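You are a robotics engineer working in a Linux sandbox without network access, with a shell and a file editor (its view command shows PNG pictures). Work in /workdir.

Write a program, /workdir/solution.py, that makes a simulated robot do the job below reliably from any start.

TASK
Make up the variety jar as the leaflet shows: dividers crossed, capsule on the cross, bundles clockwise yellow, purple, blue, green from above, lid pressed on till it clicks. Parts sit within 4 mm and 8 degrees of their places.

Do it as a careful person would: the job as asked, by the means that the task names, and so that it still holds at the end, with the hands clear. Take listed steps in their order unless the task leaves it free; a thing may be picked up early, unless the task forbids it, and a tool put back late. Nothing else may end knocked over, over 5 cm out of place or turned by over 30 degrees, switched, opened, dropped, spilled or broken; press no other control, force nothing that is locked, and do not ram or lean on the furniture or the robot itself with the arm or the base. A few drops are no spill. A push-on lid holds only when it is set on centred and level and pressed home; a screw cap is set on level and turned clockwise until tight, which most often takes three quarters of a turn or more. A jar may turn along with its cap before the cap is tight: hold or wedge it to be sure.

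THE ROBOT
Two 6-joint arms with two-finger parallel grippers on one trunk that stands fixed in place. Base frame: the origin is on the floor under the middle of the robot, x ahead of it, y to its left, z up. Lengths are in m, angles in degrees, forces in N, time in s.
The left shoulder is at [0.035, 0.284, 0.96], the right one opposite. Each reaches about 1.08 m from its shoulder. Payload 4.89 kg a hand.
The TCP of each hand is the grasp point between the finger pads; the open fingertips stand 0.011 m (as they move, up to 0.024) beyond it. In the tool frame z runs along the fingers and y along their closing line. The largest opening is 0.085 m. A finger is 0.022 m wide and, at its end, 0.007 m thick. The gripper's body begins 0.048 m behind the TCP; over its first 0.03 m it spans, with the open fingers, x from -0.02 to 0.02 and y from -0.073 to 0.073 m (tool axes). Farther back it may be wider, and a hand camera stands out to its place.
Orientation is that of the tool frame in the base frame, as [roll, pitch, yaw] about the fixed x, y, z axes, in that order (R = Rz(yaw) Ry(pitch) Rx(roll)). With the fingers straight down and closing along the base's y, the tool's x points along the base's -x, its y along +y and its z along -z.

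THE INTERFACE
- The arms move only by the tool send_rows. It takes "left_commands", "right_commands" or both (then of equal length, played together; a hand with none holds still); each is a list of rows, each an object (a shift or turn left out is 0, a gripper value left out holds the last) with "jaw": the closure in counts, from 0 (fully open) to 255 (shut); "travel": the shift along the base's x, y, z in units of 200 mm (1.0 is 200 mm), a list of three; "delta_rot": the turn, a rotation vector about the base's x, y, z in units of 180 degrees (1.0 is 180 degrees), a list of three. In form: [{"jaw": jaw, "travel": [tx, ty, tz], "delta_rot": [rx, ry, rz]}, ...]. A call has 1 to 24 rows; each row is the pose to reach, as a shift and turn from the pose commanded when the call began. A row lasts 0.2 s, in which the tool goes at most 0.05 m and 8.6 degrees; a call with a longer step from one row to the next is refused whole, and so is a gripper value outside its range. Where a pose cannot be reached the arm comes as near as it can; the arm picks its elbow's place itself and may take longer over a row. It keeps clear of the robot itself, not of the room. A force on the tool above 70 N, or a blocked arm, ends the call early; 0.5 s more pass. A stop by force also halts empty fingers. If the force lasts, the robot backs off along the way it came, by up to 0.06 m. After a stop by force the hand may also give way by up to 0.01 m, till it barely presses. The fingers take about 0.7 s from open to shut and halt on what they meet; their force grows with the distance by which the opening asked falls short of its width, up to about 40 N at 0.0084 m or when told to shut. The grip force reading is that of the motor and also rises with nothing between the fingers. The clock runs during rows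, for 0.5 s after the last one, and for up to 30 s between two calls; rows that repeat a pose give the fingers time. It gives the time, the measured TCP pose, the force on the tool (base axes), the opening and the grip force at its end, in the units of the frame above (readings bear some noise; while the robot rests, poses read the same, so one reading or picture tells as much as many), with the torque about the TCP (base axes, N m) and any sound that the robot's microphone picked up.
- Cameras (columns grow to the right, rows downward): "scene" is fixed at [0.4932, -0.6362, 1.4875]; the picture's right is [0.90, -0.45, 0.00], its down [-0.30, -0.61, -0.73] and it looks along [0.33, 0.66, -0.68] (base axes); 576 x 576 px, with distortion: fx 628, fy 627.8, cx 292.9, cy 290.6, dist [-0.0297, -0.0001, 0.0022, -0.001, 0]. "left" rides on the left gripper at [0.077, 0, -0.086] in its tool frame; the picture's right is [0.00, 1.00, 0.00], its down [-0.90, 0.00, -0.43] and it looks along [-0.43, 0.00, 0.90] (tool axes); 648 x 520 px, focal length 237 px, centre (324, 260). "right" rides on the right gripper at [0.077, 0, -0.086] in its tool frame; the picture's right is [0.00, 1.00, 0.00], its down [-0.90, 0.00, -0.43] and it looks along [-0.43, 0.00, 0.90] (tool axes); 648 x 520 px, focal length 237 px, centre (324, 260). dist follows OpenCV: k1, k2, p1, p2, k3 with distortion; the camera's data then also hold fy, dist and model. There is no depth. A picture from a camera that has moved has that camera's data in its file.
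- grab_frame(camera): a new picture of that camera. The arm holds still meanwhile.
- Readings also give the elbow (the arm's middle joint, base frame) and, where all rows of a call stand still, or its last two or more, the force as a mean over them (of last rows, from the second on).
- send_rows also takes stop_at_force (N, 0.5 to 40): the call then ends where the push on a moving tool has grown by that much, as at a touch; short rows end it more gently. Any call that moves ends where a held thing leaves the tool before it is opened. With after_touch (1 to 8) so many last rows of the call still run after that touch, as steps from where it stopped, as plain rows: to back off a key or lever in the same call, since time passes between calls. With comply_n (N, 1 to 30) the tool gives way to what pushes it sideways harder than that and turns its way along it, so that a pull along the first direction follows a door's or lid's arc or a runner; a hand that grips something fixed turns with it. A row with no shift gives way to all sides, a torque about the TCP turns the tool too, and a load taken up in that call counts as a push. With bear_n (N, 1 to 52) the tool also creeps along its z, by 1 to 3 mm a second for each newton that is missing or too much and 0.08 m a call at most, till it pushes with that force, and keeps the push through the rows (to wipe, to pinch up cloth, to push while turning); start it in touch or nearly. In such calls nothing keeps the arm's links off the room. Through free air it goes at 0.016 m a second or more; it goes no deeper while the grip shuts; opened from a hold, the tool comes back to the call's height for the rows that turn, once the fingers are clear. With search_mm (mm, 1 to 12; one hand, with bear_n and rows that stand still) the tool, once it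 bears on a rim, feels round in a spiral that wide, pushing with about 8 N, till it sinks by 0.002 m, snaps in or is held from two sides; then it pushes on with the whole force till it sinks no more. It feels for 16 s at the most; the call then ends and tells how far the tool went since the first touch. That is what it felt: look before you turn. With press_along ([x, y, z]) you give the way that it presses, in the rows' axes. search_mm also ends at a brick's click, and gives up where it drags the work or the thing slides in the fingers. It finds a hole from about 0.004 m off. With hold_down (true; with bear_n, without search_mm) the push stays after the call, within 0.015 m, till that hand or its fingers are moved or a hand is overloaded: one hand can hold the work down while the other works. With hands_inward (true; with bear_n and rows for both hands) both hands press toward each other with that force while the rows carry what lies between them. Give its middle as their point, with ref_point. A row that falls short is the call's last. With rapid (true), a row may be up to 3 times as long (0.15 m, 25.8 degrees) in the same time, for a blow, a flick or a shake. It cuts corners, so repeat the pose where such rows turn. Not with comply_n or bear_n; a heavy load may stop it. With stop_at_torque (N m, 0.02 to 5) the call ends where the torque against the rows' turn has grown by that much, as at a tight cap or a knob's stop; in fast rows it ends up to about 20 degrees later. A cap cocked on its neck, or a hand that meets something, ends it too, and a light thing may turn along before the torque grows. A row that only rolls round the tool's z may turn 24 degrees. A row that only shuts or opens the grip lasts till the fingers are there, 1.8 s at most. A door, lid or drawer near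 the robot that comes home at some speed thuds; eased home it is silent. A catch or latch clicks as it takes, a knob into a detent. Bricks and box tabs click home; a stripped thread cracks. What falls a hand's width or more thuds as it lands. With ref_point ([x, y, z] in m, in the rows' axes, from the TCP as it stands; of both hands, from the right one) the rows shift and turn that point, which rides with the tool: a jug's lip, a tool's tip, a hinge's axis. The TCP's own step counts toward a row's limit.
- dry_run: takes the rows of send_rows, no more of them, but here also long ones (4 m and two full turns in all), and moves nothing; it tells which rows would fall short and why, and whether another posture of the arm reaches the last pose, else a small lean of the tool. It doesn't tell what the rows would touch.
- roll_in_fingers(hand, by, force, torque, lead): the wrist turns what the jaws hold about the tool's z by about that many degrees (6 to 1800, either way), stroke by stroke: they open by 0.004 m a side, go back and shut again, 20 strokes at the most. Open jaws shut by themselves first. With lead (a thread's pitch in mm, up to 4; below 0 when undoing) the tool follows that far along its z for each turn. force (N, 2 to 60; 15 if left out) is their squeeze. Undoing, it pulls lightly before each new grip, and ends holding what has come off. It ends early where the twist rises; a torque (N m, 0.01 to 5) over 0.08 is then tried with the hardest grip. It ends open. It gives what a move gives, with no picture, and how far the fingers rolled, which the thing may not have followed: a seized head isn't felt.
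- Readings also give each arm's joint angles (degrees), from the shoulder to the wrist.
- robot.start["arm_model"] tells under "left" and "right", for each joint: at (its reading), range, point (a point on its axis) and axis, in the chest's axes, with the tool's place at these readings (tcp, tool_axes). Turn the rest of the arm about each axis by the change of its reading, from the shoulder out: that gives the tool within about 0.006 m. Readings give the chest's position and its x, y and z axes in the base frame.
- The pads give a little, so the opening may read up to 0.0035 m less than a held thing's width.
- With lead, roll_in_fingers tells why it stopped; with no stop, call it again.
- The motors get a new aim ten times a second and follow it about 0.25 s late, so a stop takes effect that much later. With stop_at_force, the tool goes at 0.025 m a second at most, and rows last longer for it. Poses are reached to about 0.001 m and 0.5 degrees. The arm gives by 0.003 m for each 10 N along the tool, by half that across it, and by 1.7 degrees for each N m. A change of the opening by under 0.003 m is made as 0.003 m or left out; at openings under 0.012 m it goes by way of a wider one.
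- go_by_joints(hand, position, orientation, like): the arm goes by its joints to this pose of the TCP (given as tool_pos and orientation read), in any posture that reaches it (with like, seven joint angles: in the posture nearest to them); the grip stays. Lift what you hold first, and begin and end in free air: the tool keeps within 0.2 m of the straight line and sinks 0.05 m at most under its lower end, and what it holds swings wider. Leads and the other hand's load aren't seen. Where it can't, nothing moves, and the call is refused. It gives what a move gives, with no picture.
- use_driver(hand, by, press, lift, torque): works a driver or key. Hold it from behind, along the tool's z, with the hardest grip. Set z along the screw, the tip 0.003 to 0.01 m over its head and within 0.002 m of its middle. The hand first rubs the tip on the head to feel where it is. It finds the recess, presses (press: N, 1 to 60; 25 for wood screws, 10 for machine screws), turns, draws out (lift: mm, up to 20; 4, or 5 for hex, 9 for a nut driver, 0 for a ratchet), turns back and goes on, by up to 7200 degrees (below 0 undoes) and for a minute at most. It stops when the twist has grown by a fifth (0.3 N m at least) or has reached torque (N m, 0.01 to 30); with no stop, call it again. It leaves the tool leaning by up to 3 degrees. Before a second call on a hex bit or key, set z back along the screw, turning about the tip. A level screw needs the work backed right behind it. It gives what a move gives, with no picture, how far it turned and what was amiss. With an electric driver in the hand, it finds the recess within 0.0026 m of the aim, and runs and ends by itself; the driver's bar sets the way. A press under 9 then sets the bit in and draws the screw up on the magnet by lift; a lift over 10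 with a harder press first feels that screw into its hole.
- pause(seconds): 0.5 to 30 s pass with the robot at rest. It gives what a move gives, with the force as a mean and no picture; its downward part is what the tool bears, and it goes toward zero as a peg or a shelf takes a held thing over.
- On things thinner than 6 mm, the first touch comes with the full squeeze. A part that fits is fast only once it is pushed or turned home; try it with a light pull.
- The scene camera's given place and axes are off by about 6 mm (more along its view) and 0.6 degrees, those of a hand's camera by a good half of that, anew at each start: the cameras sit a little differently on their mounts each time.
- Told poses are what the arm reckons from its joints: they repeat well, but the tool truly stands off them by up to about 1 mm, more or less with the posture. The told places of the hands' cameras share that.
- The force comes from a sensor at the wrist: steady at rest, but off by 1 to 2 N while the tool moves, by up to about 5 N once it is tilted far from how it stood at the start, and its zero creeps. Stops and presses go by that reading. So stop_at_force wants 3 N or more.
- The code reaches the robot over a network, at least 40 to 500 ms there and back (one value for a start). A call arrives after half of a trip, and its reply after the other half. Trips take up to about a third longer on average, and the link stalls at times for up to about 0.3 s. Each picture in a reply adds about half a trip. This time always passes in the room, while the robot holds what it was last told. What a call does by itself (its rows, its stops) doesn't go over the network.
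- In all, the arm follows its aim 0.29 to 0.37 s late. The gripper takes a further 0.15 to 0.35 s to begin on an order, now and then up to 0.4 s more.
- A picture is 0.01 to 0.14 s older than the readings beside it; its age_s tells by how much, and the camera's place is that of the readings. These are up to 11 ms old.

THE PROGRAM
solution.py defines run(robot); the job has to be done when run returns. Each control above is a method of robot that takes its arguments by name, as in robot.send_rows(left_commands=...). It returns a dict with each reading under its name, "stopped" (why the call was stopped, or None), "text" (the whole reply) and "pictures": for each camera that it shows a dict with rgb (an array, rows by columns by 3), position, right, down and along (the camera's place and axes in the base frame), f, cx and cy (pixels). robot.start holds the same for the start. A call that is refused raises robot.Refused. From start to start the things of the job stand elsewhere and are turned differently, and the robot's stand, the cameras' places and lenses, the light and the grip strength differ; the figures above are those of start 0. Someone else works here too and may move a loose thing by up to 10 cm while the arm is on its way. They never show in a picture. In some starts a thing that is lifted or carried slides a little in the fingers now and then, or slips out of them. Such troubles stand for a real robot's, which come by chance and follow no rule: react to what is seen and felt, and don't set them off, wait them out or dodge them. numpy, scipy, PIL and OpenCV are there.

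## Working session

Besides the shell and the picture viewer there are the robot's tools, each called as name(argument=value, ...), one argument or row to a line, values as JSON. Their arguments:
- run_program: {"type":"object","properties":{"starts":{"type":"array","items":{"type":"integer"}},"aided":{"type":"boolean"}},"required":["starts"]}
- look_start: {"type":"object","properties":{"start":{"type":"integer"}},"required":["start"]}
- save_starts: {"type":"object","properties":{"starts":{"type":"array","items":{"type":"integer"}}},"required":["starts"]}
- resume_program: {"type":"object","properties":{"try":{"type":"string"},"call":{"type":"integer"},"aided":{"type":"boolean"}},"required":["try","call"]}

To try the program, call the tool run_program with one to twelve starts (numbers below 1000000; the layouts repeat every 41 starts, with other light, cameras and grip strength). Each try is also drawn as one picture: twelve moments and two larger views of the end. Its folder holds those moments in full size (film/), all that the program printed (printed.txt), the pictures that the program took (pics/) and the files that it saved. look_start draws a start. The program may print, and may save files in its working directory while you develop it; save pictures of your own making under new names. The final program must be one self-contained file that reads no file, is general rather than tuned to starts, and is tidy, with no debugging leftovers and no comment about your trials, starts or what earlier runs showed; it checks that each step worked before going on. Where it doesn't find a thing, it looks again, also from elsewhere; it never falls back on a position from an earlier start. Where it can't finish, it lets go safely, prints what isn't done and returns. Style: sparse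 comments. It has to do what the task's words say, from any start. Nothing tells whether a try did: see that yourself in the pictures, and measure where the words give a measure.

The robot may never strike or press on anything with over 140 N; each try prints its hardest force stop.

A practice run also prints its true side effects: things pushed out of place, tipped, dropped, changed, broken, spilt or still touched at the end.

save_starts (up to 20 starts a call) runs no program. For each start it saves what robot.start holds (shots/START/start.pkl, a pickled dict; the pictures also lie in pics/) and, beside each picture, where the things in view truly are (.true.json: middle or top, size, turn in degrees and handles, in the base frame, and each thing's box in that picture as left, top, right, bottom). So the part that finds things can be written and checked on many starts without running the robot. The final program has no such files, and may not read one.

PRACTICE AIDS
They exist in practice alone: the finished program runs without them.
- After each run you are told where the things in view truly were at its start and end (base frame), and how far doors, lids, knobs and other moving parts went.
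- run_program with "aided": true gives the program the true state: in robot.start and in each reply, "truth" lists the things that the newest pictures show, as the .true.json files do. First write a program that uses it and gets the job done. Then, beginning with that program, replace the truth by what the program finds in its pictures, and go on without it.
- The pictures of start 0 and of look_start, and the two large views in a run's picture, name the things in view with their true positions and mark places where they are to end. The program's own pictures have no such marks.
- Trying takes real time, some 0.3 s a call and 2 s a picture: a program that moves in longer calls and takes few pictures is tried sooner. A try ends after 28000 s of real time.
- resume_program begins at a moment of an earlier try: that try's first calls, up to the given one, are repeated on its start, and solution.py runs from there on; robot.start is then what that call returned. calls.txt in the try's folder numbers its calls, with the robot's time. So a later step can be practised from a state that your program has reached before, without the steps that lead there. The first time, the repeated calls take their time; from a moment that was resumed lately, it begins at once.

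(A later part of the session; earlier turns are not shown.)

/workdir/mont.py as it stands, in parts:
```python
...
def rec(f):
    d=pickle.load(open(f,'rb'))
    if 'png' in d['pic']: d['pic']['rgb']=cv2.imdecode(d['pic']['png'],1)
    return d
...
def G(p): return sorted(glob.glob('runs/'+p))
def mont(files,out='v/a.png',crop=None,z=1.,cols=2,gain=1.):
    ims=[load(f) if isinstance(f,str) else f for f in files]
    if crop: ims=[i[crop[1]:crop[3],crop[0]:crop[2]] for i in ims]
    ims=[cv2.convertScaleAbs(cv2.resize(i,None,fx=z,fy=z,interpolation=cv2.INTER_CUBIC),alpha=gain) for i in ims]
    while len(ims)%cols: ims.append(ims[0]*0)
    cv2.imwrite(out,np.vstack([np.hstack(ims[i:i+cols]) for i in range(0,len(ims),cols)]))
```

```bash
cd /workdir && ls && wc -l src/*.py && cat src/a_base.py src/b_shape.py src/c_hand.py
```

```text
dev.py
exp.py
lib0.py
mont.py
pics
runs
shots
solution.py
src
start0
summ.py
t1.py
test_plan.py
v
   69 src/a_base.py
   49 src/b_shape.py
  116 src/c_hand.py
   54 src/d_plan.py
   34 src/e1_view.py
  275 src/f_job_aided.py
    8 src/x_exp.py
   12 src/z_dev.py
  617 total
"""Makes up the variety jar: crossed dividers, capsule, four bundles and the lid."""
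import itertools
from dataclasses import dataclass, replace

import cv2
import numpy as np
from scipy.ndimage import gaussian_filter1d, map_coordinates
from scipy.optimize import least_squares
from scipy.spatial.transform import Rotation

UP = np.array([0.0, 0.0, 1.0])

# Heights above the floor and sizes of the parts, in m.
TABLE = 0.740
JAR_FLOOR, JAR_RIM, JAR_INNER, JAR_OUTER = 0.750, 0.888, 0.0525, 0.0545
HOLDER_TOP, HOLDER_RADIUS = 0.762, 0.072
CARD, CARD_TOP, CARD_SPACING = 0.101, 0.849, 0.060
CROSS_TOP = JAR_FLOOR + CARD
CAPSULE_RADIUS, CAPSULE_HEIGHT, CAPSULE_SLOT = 0.009, 0.024, 0.009
BUNDLE_RADIUS, BUNDLE_HEIGHT, BUNDLE_TOP = 0.019, 0.110, 0.854
LID_RADIUS, LID_HEIGHT, KNOB_RADIUS = 0.0555, 0.034, 0.0128
LID_SEAT = 0.877
QUARTERS = {"purple": (1, 1), "blue": (1, -1), "green": (-1, -1), "yellow": (-1, 1)}

FULL_GAP = 0.0852
CRUISE = 0.96
UPPER_ARM, FOREARM = 0.425, 0.392
CAMERA = np.array([0.077, 0.0, -0.086])


class Trouble(Exception):
    """A step could not be done."""


def unit(degrees):
    return np.array([np.cos(np.radians(degrees)), np.sin(np.radians(degrees))])


def bearing(vector):
    return np.degrees(np.arctan2(vector[1], vector[0]))


def wrap(degrees, period=360.0):
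    return (degrees + period / 2) % period - period / 2


def point(xy, z):
    return np.array([xy[0], xy[1], z], float)


def turn(axis, degrees):
    return Rotation.from_euler(axis, degrees, degrees=True).as_matrix()


def attitude(heading, lean=0.0):
    """Fingers down, tipped by `lean` toward `heading` and closing across it."""
    return turn("z", heading) @ turn("y", 180 - lean)


def heading_of(axes):
    _, _, z, w = Rotation.from_matrix(axes @ turn("y", 180)).as_quat()
    return wrap(2 * bearing([w, z]))


def tip_length(gap):
    """How far the fingertips stand beyond the TCP."""
    return np.sqrt(0.0575 ** 2 - (gap / 2 - 0.0057) ** 2) - 0.033


def box_points(xs, ys, zs, spacing=0.007):
    ticks = [np.linspace(a, b, 2 + int(abs(b - a) / spacing)) for a, b in (xs, ys, zs)]
    grid = np.stack(np.meshgrid(*ticks, indexing="ij"), -1)
    skin = np.ones(grid.shape[:3], bool)
    skin[1:-1, 1:-1, 1:-1] = False
    return grid[skin]


def gripper_points(gap):
    """Points on the outside of the gripper and its camera, in the tool frame."""
    tip, face = tip_length(gap), gap / 2
    knuckle = 0.062 + 0.011 * gap / FULL_GAP
    depths = [tip, tip - 0.007, tip - 0.008, tip - 0.047, tip - 0.056, -0.060, -0.078]
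    across = [face + 0.007, face + 0.007, face + 0.013, face + 0.031, face + 0.036, knuckle, knuckle]
    along = [0.011, 0.011, 0.0135, 0.0135, 0.0135, 0.018, 0.020]
    parts = []
    for z in np.arange(tip, -0.079, -0.004):
        x, y = (np.interp(-z, np.negative(depths), v) for v in (along, across))
        parts.append(box_points((-x, x), (-y, y), (z, z), 0.012))
    ring = np.array([unit(a) for a in range(0, 360, 15)])
    parts += [np.c_[0.043 * ring, np.full(len(ring), z)] for z in np.arange(-0.074, -0.2, -0.012)]
    parts.append(box_points((0.060, 0.098), (-0.017, 0.017), (-0.115, -0.078), 0.012))
    parts.append(box_points((-0.062, -0.04), (-0.018, 0.018), (-0.125, -0.084), 0.012))
    return np.unique(np.vstack(parts), axis=0)


def cylinder(centre, radius, top):
    return lambda p: np.maximum(np.hypot(*(p[:, :2] - centre).T) - radius, p[:, 2] - top)


def block(centre, yaw, half, top):
    axes = np.array([unit(yaw), unit(yaw + 90)]).T
    return lambda p: np.maximum((abs((p[:, :2] - centre) @ axes) - half).max(1), p[:, 2] - top)


def jar_wall(centre):
    return lambda p: np.maximum(JAR_INNER - np.hypot(*(p[:, :2] - centre).T), p[:, 2] - JAR_RIM)


def board(start, end, slope=29.0, top=1.01):
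    """The leaflet, leaning away from the robot behind its lower edge."""
    length = np.linalg.norm(end - start)
    along = (end - start) / length
    front = np.array([-along[1], along[0]]) * np.sign(along[1])
    normal = point(front * np.cos(np.radians(slope)), np.sin(np.radians(slope)))
    return lambda p: np.max([(p - point(start, TABLE)) @ normal, p[:, 2] - top,
                             abs((p[:, :2] - start) @ along - length / 2) - length / 2], 0)


class Hand:
    def __init__(self, robot, side):
        self.robot, self.side = robot, side
        self.inward = -1 if side == "left" else 1
        self.base = np.add(robot.start["chest position"], robot.start["arm_model"][side]["point"][0])
        self.mount = np.zeros(6)
        self.read(robot.start)
        self.aim, self.aim_axes = self.position, self.axes

    def read(self, reply):
        self.position = np.array(reply[self.side + "_tool_pos"])
        self.axes = Rotation.from_euler("xyz", reply[self.side + "_orientation"], degrees=True).as_matrix()
        self.force = np.array(reply[self.side + "_force"])
        self.gap = reply[self.side + "_finger_gap"]
        self.heard = str(reply.get("heard") or "")

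    def wrist(self, position, axes):
        """The reach to spare at a pose (below 0 if out of range) and the middles of the wrist's joints."""
        last = position - 0.242 * axes[:, 2]
        offset = (last - self.base)[:2]
        swing = bearing(offset) - self.inward * np.degrees(np.arcsin(min(1, 0.134 / np.hypot(*offset))))
        normal = point(unit(swing + 90), 0)
        link = np.cross(axes[:, 2], normal)
        link /= np.linalg.norm(link)
        middle = last - 0.1 * link
        first = middle - self.inward * 0.134 * normal
        arm = first - self.base
        length = np.linalg.norm(arm)
        bend = np.arccos(min(1, (FOREARM ** 2 + length ** 2 - UPPER_ARM ** 2) / (2 * FOREARM * length)))
        pitch = np.degrees(np.arccos(arm[2] / length) + bend) + bearing([link[:2] @ unit(swing), link[2]])
        twist = bearing([-link @ axes[:, 0], link @ axes[:, 1]])
        free = pitch < 266 and abs(twist) < 160 and abs(heading_of(axes) - swing) < 170
        return (UPPER_ARM + FOREARM - length if free else -1), np.array([last, middle, first])

    def spare(self, position, axes):
        return self.wrist(position, axes)[0]

    def clearance(self, position, axes, shape, obstacles):
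        points, joints = position + shape @ axes.T, self.wrist(position, axes)[1]
        return min(min(solid(points).min(), solid(joints).min() - 0.06) for solid in obstacles)

    def follow(self, poses, gap=None, **options):
        """Runs through the poses; False if the move was stopped."""
        for first in range(0, len(poses), 20):
            chunk = poses[first:first + 20]
            rows = [{"travel": ((p - self.aim) / 0.2).tolist(),
                     "delta_rot": (Rotation.from_matrix(r @ self.aim_axes.T).as_rotvec() / np.pi).tolist()}
                    for p, r in chunk]
            if gap is not None:
                for row in rows:
                    row["jaw"] = int(round(np.clip(255 * (1 - gap / FULL_GAP), 0, 255)))
            reply = self.robot.send_rows(**{self.side + "_commands": rows}, **options)
            self.read(reply)
            LOG(self, reply, chunk[-1], options)  # dev
            self.aim, self.aim_axes = chunk[-1]
            if reply["stopped"]:
                self.aim = self.position
                if np.linalg.norm(self.axes - self.aim_axes) > 0.02:
                    self.aim_axes = self.axes
                return False
            if not options:
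                miss = self.position - self.aim
                self.aim = self.aim + miss * (1.0 if np.linalg.norm(miss) > 0.003 else 0.25)
        return True

    def path(self, *goals, step=0.04):
        """Poses along straight legs; the heading turns without passing the wrist's stop."""
        poses, (p0, r0) = [], (self.aim, self.aim_axes)
        for p1, r1 in goals:
            swing = heading_of(r1) - heading_of(r0)
            rest = Rotation.from_matrix(turn("z", -swing) @ r1 @ r0.T).as_rotvec()
            angle = np.hypot(swing, np.degrees(np.linalg.norm(rest)))
            count = max(1, int(np.ceil(max(np.linalg.norm(p1 - p0) / step, angle / 7.5))))
            poses += [(p0 + (p1 - p0) * t, turn("z", swing * t) @ Rotation.from_rotvec(rest * t).as_matrix() @ r0)
                      for t in np.arange(1, count + 1) / count]
            p0, r0 = p1, r1
        return poses

    def move(self, position, axes=None, step=0.04, gap=None, **options):
        axes = self.aim_axes if axes is None else axes
        return self.follow(self.path((np.asarray(position, float), axes), step=step), gap, **options)

    def shift(self, vector, **options):
        return self.move(self.aim + vector, **options)

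    def grip(self, gap):
        self.follow([(self.aim, self.aim_axes)], gap)

    def within_reach(self, position, axes, spare=0.012):
        """The position, drawn toward the arm's base as far as need be."""
        inward = point((self.base - position)[:2], 0)
        for _ in range(40):
            if self.spare(position, axes) > spare:
                break
            position = position + 0.005 * inward / np.linalg.norm(inward)
        return position

    def travel(self, position, axes, level=CRUISE, gap=None):
        """Rises to `level`, crosses over and comes down to the pose."""
        legs = []
        if self.aim[2] < level - 0.002:
            legs.append((self.within_reach(point(self.aim, level), self.aim_axes), self.aim_axes))
        if position[2] < level - 0.002:
            legs.append((self.within_reach(point(position, level), axes), axes))
        return self.follow(self.path(*legs, (position, axes)), gap)

    def lower(self, z, force=4.0):
        """Goes down to the height, or till it touches; True if it got there freely."""
        rest = self.force[2]
        arrived = self.move(point(self.aim, z), step=0.02, stop_at_force=force)
        return arrived and self.force[2] - rest < 0.75 * force

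    def park(self):
        self.travel(np.array([0.45, -0.48 * self.inward, 1.1]), attitude(0), level=1.02, gap=FULL_GAP)
```

```bash
cd /workdir && cat src/d_plan.py src/e1_view.py src/f_job_aided.py src/z_dev.py src/x_exp.py dev.py mont.py
```

```text
@dataclass
class Grasp:
    """A way to take a part by its top and to set it into the jar."""
    hand: Hand
    heading: float
    lean: float
    offset: float
    depth: float
    width: float
    jar_heading: float = 0.0

    def pose(self, top, heading, tilt=np.eye(3)):
        """The tool's pose when the middle of the held part's top is at `top`."""
        axes = tilt @ attitude(heading, self.lean)
        inside = tilt @ point(self.offset * unit(heading), -self.depth)
        return top + inside - tip_length(self.width) * axes[:, 2], axes


def merit(hand, poses, shape, obstacles):
    """Rates poses, the first of them the lowest, by reach and clearance; None if they will not do."""
    spare = min(hand.spare(*pose) for pose in poses)
    if spare < 0.006:
        return None
    clear = hand.clearance(*poses[0], shape, obstacles)
    if clear < 0.003:
        return None
    return min(spare, 0.025) / 0.025 + 3 * min(clear, 0.014) / 0.014


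def best_grasp(grasps, top, headings, opening, lift, obstacles, settings):
    """Picks the grasp that suits both the taking and the setting down.

    `settings(grasp)` yields a heading in the jar, the poses needed there and the obstacles there.
    """
    shapes = [gripper_points(gap) for gap in (opening, grasps[0].width + 0.012)]
    best, best_score = None, -np.inf
    for grasp in grasps:
        ends = []
        for heading in headings:
            poses = [grasp.pose(top + rise * UP, heading) for rise in (0, lift)]
            ends.append((merit(grasp.hand, poses, shapes[0], obstacles), heading))
        takes = [(m - abs(h) / 400, h) for m, h in ends if m is not None]
        if not takes:
            continue
        ends = [(merit(grasp.hand, poses, shapes[1], solids), h) for h, poses, solids in settings(grasp)]
        sets = [(m - abs(h) / 400, h) for m, h in ends if m is not None]
        if not sets:
            continue
        score = max(takes)[0] + max(sets)[0] - abs(grasp.lean) / 30 - abs(grasp.offset) / 0.04
        if score > best_score:
            best, best_score = replace(grasp, heading=max(takes)[1], jar_heading=max(sets)[1]), score
    return best


class View:
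    """A picture from a hand's camera, with the hand's mount correction applied."""

    def __init__(self, picture, mount):
        self.rgb = picture["rgb"].astype(np.float32)
        self.told_eye = np.array(picture["position"], float)
        self.told_axes = np.array([picture["right"], picture["down"], picture["along"]], float).T
        self.matrix = np.array([[picture["f"], 0, picture["cx"] - 0.5],
                                [0, picture.get("fy", picture["f"]), picture["cy"] - 0.5], [0, 0, 1]])
        if picture.get("dist") is not None:
            self.rgb = cv2.undistort(self.rgb, self.matrix, np.array(picture["dist"], float))
        self.set_mount(mount)

    def set_mount(self, mount):
        self.eye = self.told_eye + self.told_axes @ mount[:3]
        self.axes = self.told_axes @ Rotation.from_rotvec(mount[3:]).as_matrix()

    def pixels(self, points):
        local = (np.asarray(points) - self.eye) @ self.axes
        return (local @ self.matrix.T)[..., :2] / np.maximum(local[..., 2:], 1e-3)

    def rays(self, pixels):
        flat = (pixels - self.matrix[:2, 2]) / self.matrix.diagonal()[:2]
        return np.concatenate([flat, np.ones_like(flat[..., :1])], -1) @ self.axes.T

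    def ground(self, pixels, z):
        rays = self.rays(pixels)
        return (self.eye + rays * (z - self.eye[2]) / np.minimum(rays[..., 2:], -1e-3))[..., :2]

    def sample(self, image, points, outside=np.nan):
        pixels = self.pixels(points)
        return map_coordinates(image, [pixels[..., 1], pixels[..., 0]], order=1, cval=outside)


class Job:
    def __init__(self, robot):
        self.robot = robot
        self.hands = [Hand(robot, "left"), Hand(robot, "right")]
        self.busy = list(self.hands)
        self.spots, self.card_yaw, self.jar, self.stand = {}, 0.0, None, None
        self.placed = []

    def use(self, hand):
        for other in self.busy:
            if other is not hand:
                other.park()
        self.busy = [hand]

    def snap(self, hand, tag):
        o = self.robot.grab_frame(camera=hand.side)
        SAVE(hand, o, tag)
        self.note(o["truth"])
        return o["truth"]

    def note(self, T):
        for t in T:
            c = np.array(t["centre"][:2]); n = t["name"]
            if "variety jar" in n: self.jar = c
        for t in T:
            c = np.array(t["centre"][:2]); n = t["name"]
            if self.jar is not None and np.linalg.norm(c - self.jar) < 0.05: continue
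            if "divider" in n and "slotted" in n:
                k = "first" if t["tilt"] < 90 else "second"
                if t["centre"][2] < 0.8: self.spots[k] = c; self.card_yaw = t["yaw"]
            if "capsule" in n and t["centre"][2] < .756: self.spots["capsule"] = c; self.cap_yaw = t["yaw"]
            if "copper lid" in n and t["centre"][2] < .76: self.spots["lid"] = c
            if "small bundle" in n and t["centre"][2] < .802:
                have = [q for q in QUARTERS if q in self.spots]
                near = min(have, key=lambda q: np.linalg.norm(self.spots[q] - c), default=None)
                if near is not None and (np.linalg.norm(self.spots[near] - c) < 0.04 or len(have) + len([q for q in self.placed if q in QUARTERS]) == 4): self.spots[near] = c
                else: self.spots[[q for q in QUARTERS if q not in self.spots and q not in self.placed][0]] = c
        if "first" in self.spots and "second" in self.spots: self.stand = (self.spots["first"] + self.spots["second"]) / 2

    def obstacles(self, but):
        solids = [cylinder(self.jar, JAR_OUTER, JAR_RIM), cylinder(self.jar, HOLDER_RADIUS, HOLDER_TOP),
                  lambda p: p[:, 2] - TABLE + 0.008, block(self.stand, self.card_yaw, np.array([0.06, 0.05]), 0.77)]
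        for name, xy in self.spots.items():
            if name == but: continue
            if name in QUARTERS: solids.append(cylinder(xy, BUNDLE_RADIUS, BUNDLE_TOP))
            if name == "lid": solids.append(cylinder(xy, LID_RADIUS, TABLE + LID_HEIGHT))
            if name in ("first", "second"): solids.append(block(xy, self.card_yaw, np.array([CARD / 2, 0.002]), CARD_TOP))
        return solids

    def view(self, hand, target, heading=0, slant=0, height=1.03):
        eye = point(target[:2] - (height - target[2]) * np.tan(np.radians(slant)) * unit(heading), height)
        for _ in range(30):
            lean = bearing([height - target[2], (target - eye)[:2] @ unit(heading)]) - 16
            axes = attitude(heading, max(lean, 0))
            if hand.spare(eye - axes @ CAMERA, axes) > 0.012:
                break
            eye = eye + 0.01 * point(unit(bearing(hand.base - eye)), 0)
        self.use(hand)
        hand.travel(eye - axes @ CAMERA, axes, level=0.94, gap=FULL_GAP)

    def survey(self):
        self.note(self.robot.start["truth"])
        for hand in self.hands:
            self.use(hand)
            for k, (x, y, z, l) in enumerate([(0.79, 0.42, 1.11, 6), (0.77, 0.11, 1.11, 6)]):
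                hand.travel(np.array([x, -y * hand.inward, z]), attitude(0, l), gap=FULL_GAP)
                self.snap(hand, f"survey{k}")
            for k, (h, s, z) in enumerate([(0, 10, 1.04), (80, 10, 1.04), (-80, 10, 1.04), (0, 0, 1.14), (0, 35, 1.03)]):
                self.view(hand, point(self.jar, JAR_RIM), h, s, z)
                self.snap(hand, f"cal{k}")

    def take(self, name, z, opening, plan, lift=0.06):
        for attempt in range(4):
            grasp = plan(point(self.spots[name], z))
            if grasp is None: raise Trouble("no plan " + name)
            print(name[:3], grasp.hand.side[0], grasp.heading, grasp.lean, grasp.offset, grasp.jar_heading, end="; ")
            hand = grasp.hand
            self.use(hand)
            before = self.spots[name]
            hand.travel(*grasp.pose(point(before, z + lift), grasp.heading), gap=opening)
            self.snap(hand, "pre_" + name)
            if np.linalg.norm(self.spots[name] - before) > 0.005:
                print("MOVED", name, before, self.spots[name]); continue
            top = point(self.spots[name], z)
            hand.move(*grasp.pose(top + (grasp.depth + 0.012) * UP, grasp.heading))
            self.snap(hand, "low_" + name)
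            if hand.lower(grasp.pose(top, grasp.heading)[0][2], 6):
                hand.grip(0)
                self.snap(hand, "grip_" + name)
                if abs(hand.gap - grasp.width) < max(0.0012, 0.1 * grasp.width):
                    hand.shift(lift * UP, step=0.02)
                    if abs(hand.gap - grasp.width) < max(0.0012, 0.1 * grasp.width):
                        self.pick_top = top
                        del self.spots[name]
                        return grasp
                    print("LOST on lift", name, hand.gap)
                    self.snap(hand, "lost_" + name)
                    continue
            print("MISSED", name, hand.gap)
            hand.grip(opening); hand.shift(lift * UP)
            self.snap(hand, "miss_" + name)
        raise Trouble("take " + name)

    def carry(self, grasp, name, pose, level):
        hand = grasp.hand
        hand.travel(*pose, level=level)
        T = self.snap(hand, "over_" + name)
        held = min(T, key=lambda t: np.linalg.norm(np.array(t["centre"]) - hand.position))
        size = held["size"][2]; rel = hand.axes.T @ (np.array(held["centre"]) - hand.position); gp = grasp.pose(np.zeros(3), 0); rel0 = gp[1].T @ (-size / 2 * UP - gp[0])
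        if np.linalg.norm(rel - rel0) > 0.002 or held["tilt"] % 180 not in (0, 1, 179, 9, 10, 11): print("SLIP", name, np.round((rel - rel0) * 1000, 1), held["tilt"], hand.gap)
        if abs(hand.gap - grasp.width) > max(0.0012, 0.1 * grasp.width): raise Trouble("lost " + name)
        return held

    def done(self, hand, name):
        self.placed.append(name)
        hand.move(hand.within_reach(point(hand.aim, max(0.945, hand.aim[2] + 0.03)), hand.aim_axes), step=0.015)
        self.view(hand, point(self.jar, 0.86), 0, 0, 1.04)
        T = self.snap(hand, "after_" + name)
        if name in ("second", "capsule", "lid"): print("after", name, [(t["name"][-6:], np.round((np.array(t["centre"]) - point(self.jar, 0)) * 1000).astype(int).tolist(), t["tilt"], t["yaw"]) for t in T if np.linalg.norm(np.array(t["centre"][:2]) - self.jar) < 0.06 and "variety" not in t["name"]], self.jar)

    def card_grasp(self, name, settings):
        def plan(top):
            grasps = [Grasp(h, 0, l, o, 0.015, 0.002) for h in self.hands for l in range(-10, 36, 5) for o in (-0.008, 0, 0.008, 0.016, 0.024)]
            return best_grasp(grasps, top, [wrap(self.card_yaw), wrap(self.card_yaw + 180)], 0.03, 0.035, self.obstacles(name), settings)
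        self.view(self.hands[0], point(self.stand, 0.82), wrap(self.card_yaw + 90, 180) - 90, 10)
        self.snap(self.hands[0], "standA_" + name)
        self.view(self.hands[0], point(self.stand, 0.82), wrap(self.card_yaw + 90, 180), 0)
        self.snap(self.hands[0], "standB_" + name)
        return self.take(name, CARD_TOP, 0.03, plan, 0.04)

    def first_divider(self):
        def pose(grasp, heading, foot):
            sunk = (JAR_RIM - foot) / (JAR_RIM - JAR_FLOOR)
            tilt = turn("y", -10 + 7 * sunk)
            return grasp.pose(point(self.jar + [0.007 * sunk, 0], foot) + CARD * tilt @ UP, heading, tilt)
        def settings(grasp):
            for h in (-90, 90):
                yield h, [pose(grasp, h, z) for z in (JAR_FLOOR + 0.001, 0.8, 0.85, JAR_RIM + 0.015)], [jar_wall(self.jar)]
        grasp = self.card_grasp("first", settings); hand = grasp.hand
        p = pose(grasp, grasp.jar_heading, JAR_RIM + 0.015)
        self.carry(grasp, "first", p, p[0][2])
        hand.move(*pose(grasp, grasp.jar_heading, JAR_RIM + 0.012))
        ok = hand.follow([pose(grasp, grasp.jar_heading, z) for z in np.linspace(JAR_RIM, JAR_FLOOR + 0.001, 10)], stop_at_force=3)
        print("first down", ok, hand.position - pose(grasp, grasp.jar_heading, JAR_FLOOR)[0], hand.force)
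        hand.grip(0.013)
        hand.shift(0.02 * UP, step=0.004)
        self.done(hand, "first")

    def second_divider(self):
        def pose(grasp, foot, dx=0.0):
            return grasp.pose(point(self.jar + [dx, 0], foot + CARD), 0)
        def settings(grasp):
            yield 0, [pose(grasp, z) for z in (0.768, JAR_RIM + 0.015)], [jar_wall(self.jar)]
        grasp = self.card_grasp("second", settings); hand = grasp.hand
        p = pose(grasp, JAR_RIM + 0.015)
        self.carry(grasp, "second", p, p[0][2])
        hand.move(*pose(grasp, JAR_RIM + 0.012))
        goal = pose(grasp, 0.771)[0]
        hand.move(pose(grasp, 0.815)[0], step=0.02, stop_at_force=3)
        hand.move(point(goal[:2] + [-0.002, 0], hand.aim[2]))
        ok = hand.lower(goal[2], 3)
        log = []
        for cycle in range(12):
            log.append(round(hand.position[2] - goal[2] + 0.771, 4))
            if hand.position[2] < goal[2] + 0.004: break
            z = hand.position[2]
            x = hand.aim[0] - goal[0]
            xs = list(np.linspace(x, -0.003, 4)[1:]) + [-0.003, -0.001, 0.001, 0.003] if cycle else [0, 0.0015, 0.003]
            hand.follow([(point(goal[:2] + [dx, 0], z + 0.0002), hand.aim_axes) for dx in xs])
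            ok = hand.lower(goal[2], 3)
        print("mesh", np.array(log))
        hand.move(point(goal, hand.aim[2]))
        hand.grip(0.013)
        self.done(hand, "second")

    def capsule(self):
        height = TABLE + CAPSULE_HEIGHT
        def settings(grasp):
            for h in range(-45, 46, 45):
                yield h, [grasp.pose(point(self.jar, z), h) for z in (0.866, 0.925)], [jar_wall(self.jar)]
        def plan(top):
            grasps = [Grasp(h, 0, l, 0, 0.011, 0.018) for h in self.hands for l in range(-10, 26, 5)]
            return best_grasp(grasps, top, range(-165, 180, 15), 0.04, 0.06, self.obstacles("capsule"), settings)
        if plan(point(self.spots["capsule"], height)) is None:
            solids = self.obstacles("capsule")
            cells = np.array([(x, y, 0.755) for x in np.arange(0.66, 0.82, 0.01) for y in np.arange(-0.3, 0.3, 0.01)])
            room = np.min([solid(cells) for solid in solids[:2] + solids[3:]], 0)
            free = cells[np.argmax(np.minimum(room, 0.09) - 0.1 * np.hypot(*(cells[:, :2] - self.spots["capsule"]).T))][:2]
            def aside(grasp):
                for h in range(-165, 180, 15):
                    yield h, [grasp.pose(point(free, z), h) for z in (height, height + 0.16)], solids
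            def plan2(top):
                grasps = [Grasp(h, 0, l, 0, 0.011, 0.018) for h in self.hands for l in range(-30, 61, 5)]
                return best_grasp(grasps, top, range(-165, 180, 15), 0.04, 0.06, solids, aside)
            grasp = self.take("capsule", height, 0.04, plan2); hand = grasp.hand
            hand.travel(*grasp.pose(point(free, height + 0.015), grasp.jar_heading))
            hand.lower(grasp.pose(point(free, height - 0.003), grasp.jar_heading)[0][2], 3)
            hand.grip(0.04); hand.shift(0.06 * UP)
            self.snap(hand, "aside")
            print("aside", free, self.spots["capsule"])
        grasp = self.take("capsule", height, 0.04, plan); hand = grasp.hand
        T = self.snap(hand, "held_capsule")
        yaw = [t for t in T if "capsule" in t["name"]][0]["yaw"]
        h = wrap(grasp.heading - yaw - grasp.jar_heading, 90) + grasp.jar_heading
        self.carry(grasp, "capsule", grasp.pose(point(self.jar, 0.925), h), 0.96)
        hand.move(*grasp.pose(point(self.jar, 0.889), h))
        T = self.snap(hand, "near_capsule")
        cap = np.array([t for t in T if "capsule" in t["name"]][0]["centre"])
        dv = [t for t in T if "slotted" in t["name"]]
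        cross = np.mean([t["centre"][:2] for t in dv], 0)
        dyaw = wrap(np.mean([wrap(t["yaw"], 90) for t in dv]) - [t for t in T if "capsule" in t["name"]][0]["yaw"], 90)
        home = hand.aim + point(cross - cap[:2], CROSS_TOP + 0.012 - cap[2])
        hand.move(home + 0.004 * UP, turn("z", dyaw) @ hand.aim_axes)
        spots = sorted(itertools.product(np.arange(-4, 5) * 0.0005, repeat=2), key=lambda d: np.hypot(*d))
        for k, d in enumerate(spots[:30]):
            hand.move(home + point(d, 0.002))
            ok = hand.lower(home[2] - 0.008, 4)
            if hand.position[2] < home[2] - 0.004: break
            hand.shift(0.002 * UP)
        print(" peck", k, np.round(np.array(d) * 1000, 1), ok, np.round((hand.position - home) * 1000, 1), hand.force)
        hand.grip(0.028)
        self.done(hand, "capsule")

    def bundle(self, name):
        def pose(grasp, heading, top):
            return grasp.pose(point(self.jar + 0.022 * np.array(QUARTERS[name]), top), heading)
        def settings(grasp):
            for h in range(-90, 91, 15):
                yield h, [pose(grasp, h, z) for z in (0.915, 1.012)], [cylinder(self.jar, JAR_OUTER, JAR_RIM)]
        def plan(top):
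            grasps = [Grasp(h, 0, l, 0, 0.017, 0.038) for h in self.hands for l in range(0, 36, 5)]
            return best_grasp(grasps, top, range(-90, 91, 15), 0.06, 0.06, self.obstacles(name), settings)
        grasp = self.take(name, BUNDLE_TOP, 0.06, plan); hand = grasp.hand
        p = pose(grasp, grasp.jar_heading, 1.012)
        self.carry(grasp, name, p, p[0][2])
        hand.move(*pose(grasp, grasp.jar_heading, 1.010))
        ok = hand.lower(pose(grasp, grasp.jar_heading, 0.891 + grasp.depth + 0.011 * np.sin(np.radians(grasp.lean)))[0][2], 3)
        if not ok: raise Trouble("bundle")
        hand.grip(0.048)
        self.done(hand, name)

    def lid(self):
        def settings(grasp):
            for h in range(-90, 91, 15):
                yield h, [grasp.pose(point(self.jar, z), h) for z in (0.911, 0.945)], [cylinder(self.jar, JAR_OUTER, JAR_RIM)]
        def plan(top):
            grasps = [Grasp(h, 0, l, 0, 0.018, 0.0255) for h in self.hands for l in range(0, 26, 5)]
            return best_grasp(grasps, top, range(-90, 91, 15), 0.05, 0.06, self.obstacles("lid"), settings)
        grasp = self.take("lid", TABLE + LID_HEIGHT, 0.05, plan); hand = grasp.hand
        self.carry(grasp, "lid", grasp.pose(point(self.jar, 0.945), grasp.jar_heading), 0.96)
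        hand.move(*grasp.pose(point(self.jar, 0.938), grasp.jar_heading))
        seat = grasp.pose(point(self.jar, 0.911), grasp.jar_heading)[0][2]
        for force in (3, 10, 18):
            ok = hand.lower(seat - 0.008, force)
            if "snap" in hand.heard: break
        hand.grip(0.045)
        self.done(hand, "lid")

    def run(self):
        self.survey()
        self.first_divider()
        self.second_divider()
        try: self.capsule()
        except Trouble as e: print("TROUBLE", e)
        for name in QUARTERS:
            self.bundle(name)
        self.lid()
        self.use(None)


def run(robot):
    try:
        Job(robot).run()
    except Trouble as e:
        print("TROUBLE", e)


import pickle as _pk
_n = [0]
def LOG(hand, reply, pose, options):
    s = reply["stopped"]
    if s and "changed by as much" not in str(s): print("   !", hand.side, s, hand.position, hand.gap, "t", reply["t"])
    if reply.get("heard"): print("   heard", reply["heard"], reply["t"])
def SAVE(hand, o, tag):
    _n[0] += 1
    pic = dict(o["pictures"][hand.side]); pic["png"] = cv2.imencode(".png", pic.pop("rgb"))[1]
    _pk.dump(dict(pic=pic, p=hand.position, R=hand.axes, gap=hand.gap, side=hand.side, mount=hand.mount, truth=o.get("truth"), t=o["t"] if "t" in o else None), open(f"{_n[0]:03d}_{hand.side}_{tag}.pkl", "wb"))

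def mk(robot, side):
    if "arm_model" not in robot.start:
        robot.start["arm_model"] = {"left": {"point": [[0.06, 0.42, 0]]}, "right": {"point": [[0.06, -0.42, 0]]}}
    return Hand(robot, side)
def tr(robot, cam="left", names=("slotted", "variety", "capsule")):
    T = robot.grab_frame(camera=cam)["truth"]
    return [(t["name"][-4:], np.round(np.array(t["centre"]) * 1000).astype(int).tolist(), t["tilt"], t["yaw"]) for t in T if any(n in t["name"] for n in names)]
import json,pickle,glob,sys,os
from mont import *
for f in ['a_base','b_shape','c_hand','d_plan','e1_view']+[x for x in ['e2_see'] if os.path.exists('src/'+x+'.py')]:
    exec(open('src/'+f+'.py').read())
def shot(s,c):
    st=pickle.load(open(f'shots/{s}/start.pkl','rb'))
    return st['pictures'][c], json.load(open(f'shots/{s}/pics/000_{c}.true.json'))['things']
import cv2,pickle,numpy as np,sys,glob
def rec(f):
    d=pickle.load(open(f,'rb'))
    if 'png' in d['pic']: d['pic']['rgb']=cv2.imdecode(d['pic']['png'],1)
    return d
def load(f):
    if f.endswith('.pkl'): return cv2.cvtColor(rec(f)['pic']['rgb'],cv2.COLOR_RGB2BGR)
    return cv2.imread(f)
def G(p): return sorted(glob.glob('runs/'+p))
def mont(files,out='v/a.png',crop=None,z=1.,cols=2,gain=1.):
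    ims=[load(f) if isinstance(f,str) else f for f in files]
    if crop: ims=[i[crop[1]:crop[3],crop[0]:crop[2]] for i in ims]
    ims=[cv2.convertScaleAbs(cv2.resize(i,None,fx=z,fy=z,interpolation=cv2.INTER_CUBIC),alpha=gain) for i in ims]
    while len(ims)%cols: ims.append(ims[0]*0)
    cv2.imwrite(out,np.vstack([np.hstack(ims[i:i+cols]) for i in range(0,len(ims),cols)]))
```

```bash
cd /workdir && ls runs | tail -30 && ls runs/020_start1 | head -100 && python3 -c "
from mont import *
d=rec(G('020_start1/*survey0*')[0])
print({k:(v if k not in ('rgb','png') else None) for k,v in d['pic'].items()})
for t in d['truth']: print(t)
"; nproc
```

```text
008_start4
008_start5
009_start2
010_start10
011_start12
012_start2
013_start2
014_start2
015_start2
016_start0
016_start1
016_start3
016_start4
016_start9
017_start0
017_start15
017_start19
017_start3
017_start7
017_start9
018_start15
019_start7
020_start1
020_start10
020_start12
020_start13
020_start4
020_start5
020_start6
020_start8
001_left_survey0.pkl
002_left_survey1.pkl
003_left_cal0.pkl
004_left_cal1.pkl
005_left_cal2.pkl
006_left_cal3.pkl
007_left_cal4.pkl
008_right_survey0.pkl
009_right_survey1.pkl
010_right_cal0.pkl
011_right_cal1.pkl
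012_right_cal2.pkl
013_right_cal3.pkl
014_right_cal4.pkl
015_left_standA_first.pkl
016_left_standB_first.pkl
017_left_pre_first.pkl
018_left_low_first.pkl
019_left_grip_first.pkl
020_left_over_first.pkl
021_left_after_first.pkl
022_left_standA_second.pkl
023_left_standB_second.pkl
024_left_pre_second.pkl
025_left_low_second.pkl
026_left_grip_second.pkl
027_left_over_second.pkl
028_left_after_second.pkl
029_left_pre_capsule.pkl
030_left_low_capsule.pkl
031_left_grip_capsule.pkl
032_left_held_capsule.pkl
033_left_over_capsule.pkl
034_left_near_capsule.pkl
035_left_after_capsule.pkl
036_right_pre_purple.pkl
037_right_low_purple.pkl
038_right_grip_purple.pkl
039_right_over_purple.pkl
040_right_after_purple.pkl
041_right_pre_blue.pkl
042_right_low_blue.pkl
043_right_grip_blue.pkl
044_right_over_blue.pkl
045_right_after_blue.pkl
046_right_pre_green.pkl
047_right_low_green.pkl
048_right_grip_green.pkl
049_right_over_green.pkl
050_right_after_green.pkl
051_right_pre_yellow.pkl
052_right_low_yellow.pkl
053_right_grip_yellow.pkl
054_right_over_yellow.pkl
055_right_after_yellow.pkl
056_left_pre_lid.pkl
057_left_low_lid.pkl
058_left_grip_lid.pkl
059_left_over_lid.pkl
060_left_after_lid.pkl
calls.txt
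film
film.png
pics
printed.txt
solution.py
{'position': array([0.7042, 0.4207, 1.1874]), 'right': array([0.0066, 1.    , 0.0015]), 'down': array([ 0.8527, -0.0065,  0.5223]), 'along': array([ 0.5223, -0.0022, -0.8527]), 'f': 237.1, 'cx': 324.0, 'cy': 260.0, 'age_s': 0.028, 'png': None, 'rgb': None}
{'name': 'slotted divider', 'centre': [0.718, 0.231, 0.798], 'size': [0.101, 0.002, 0.101], 'yaw': -83.0, 'tilt': 2, 'foot_top_z': [0.748, 0.849]}
{'name': 'slotted divider', 'centre': [0.777, 0.238, 0.798], 'size': [0.101, 0.002, 0.101], 'yaw': -83.0, 'tilt': 178, 'foot_top_z': [0.748, 0.849]}
{'name': 'drying capsule', 'centre': [0.903, 0.146, 0.752], 'size': [0.018, 0.018, 0.024], 'yaw': 129.0, 'tilt': 0, 'foot_top_z': [0.74, 0.764]}
{'name': 'small bundle', 'centre': [0.906, -0.332, 0.799], 'size': [0.038, 0.038, 0.11], 'yaw': -100.0, 'tilt': 0, 'foot_top_z': [0.744, 0.854]}
{'name': 'small bundle', 'centre': [0.808, -0.25, 0.799], 'size': [0.038, 0.038, 0.11], 'yaw': -88.0, 'tilt': 0, 'foot_top_z': [0.744, 0.854]}
{'name': 'small bundle', 'centre': [0.816, -0.34, 0.799], 'size': [0.038, 0.038, 0.11], 'yaw': -76.0, 'tilt': 0, 'foot_top_z': [0.744, 0.854]}
{'name': 'small bundle', 'centre': [0.898, -0.243, 0.799], 'size': [0.038, 0.038, 0.11], 'yaw': -64.0, 'tilt': 0, 'foot_top_z': [0.744, 0.854]}
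{'name': 'knobbed copper lid', 'centre': [0.766, 0.54, 0.757], 'size': [0.111, 0.111, 0.034], 'yaw': -173.0, 'tilt': 0, 'foot_top_z': [0.74, 0.774]}
{'name': 'divider stand', 'centre': [0.747, 0.234, 0.755], 'size': [0.12, 0.1, 0.03], 'yaw': -83.0, 'tilt': 0, 'foot_top_z': [0.74, 0.77]}
2
```

```bash
cd /workdir && python3 -c "
from mont import *
f=G('020_start1/*survey*')
print(f)
mont([f[0],f[1],f[3],f[2]],cols=2)
"
```

```text
['runs/020_start1/001_left_survey0.pkl', 'runs/020_start1/002_left_survey1.pkl', 'runs/020_start1/008_right_survey0.pkl', 'runs/020_start1/009_right_survey1.pkl']
```

View /workdir/v/a.png

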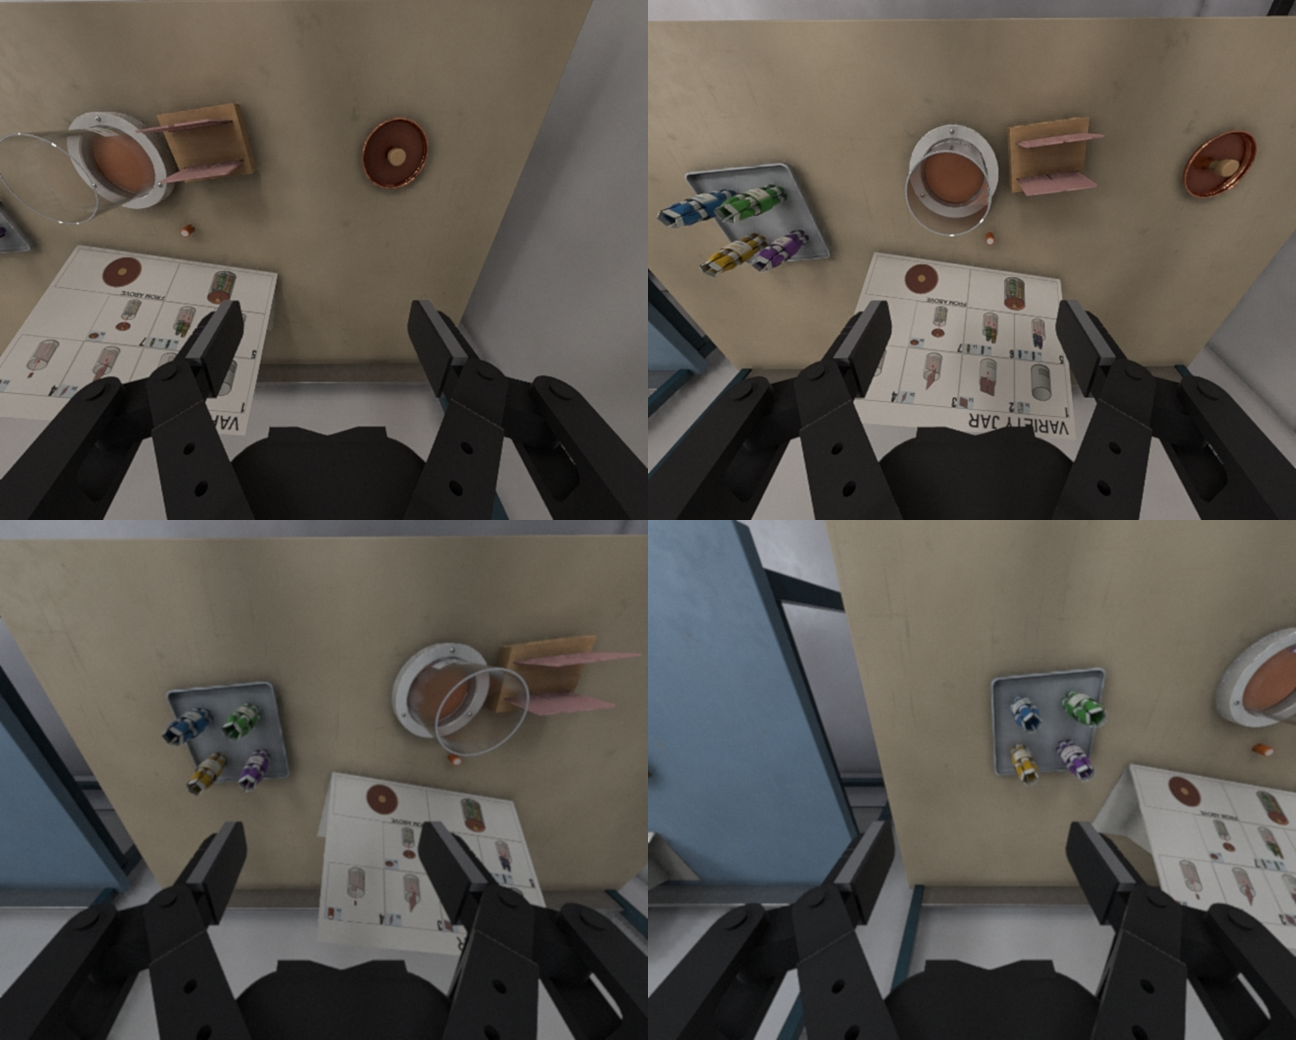

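```bash
cd /workdir && python3 -c "
from mont import *
f=G('020_start1/*left*')
mont([f[i] for i in (2,3,4,5,6,7,8,9,10)],cols=3,crop=(124,0,524,340),z=1.2,gain=1.3)
"
```

```text
(no output)
```

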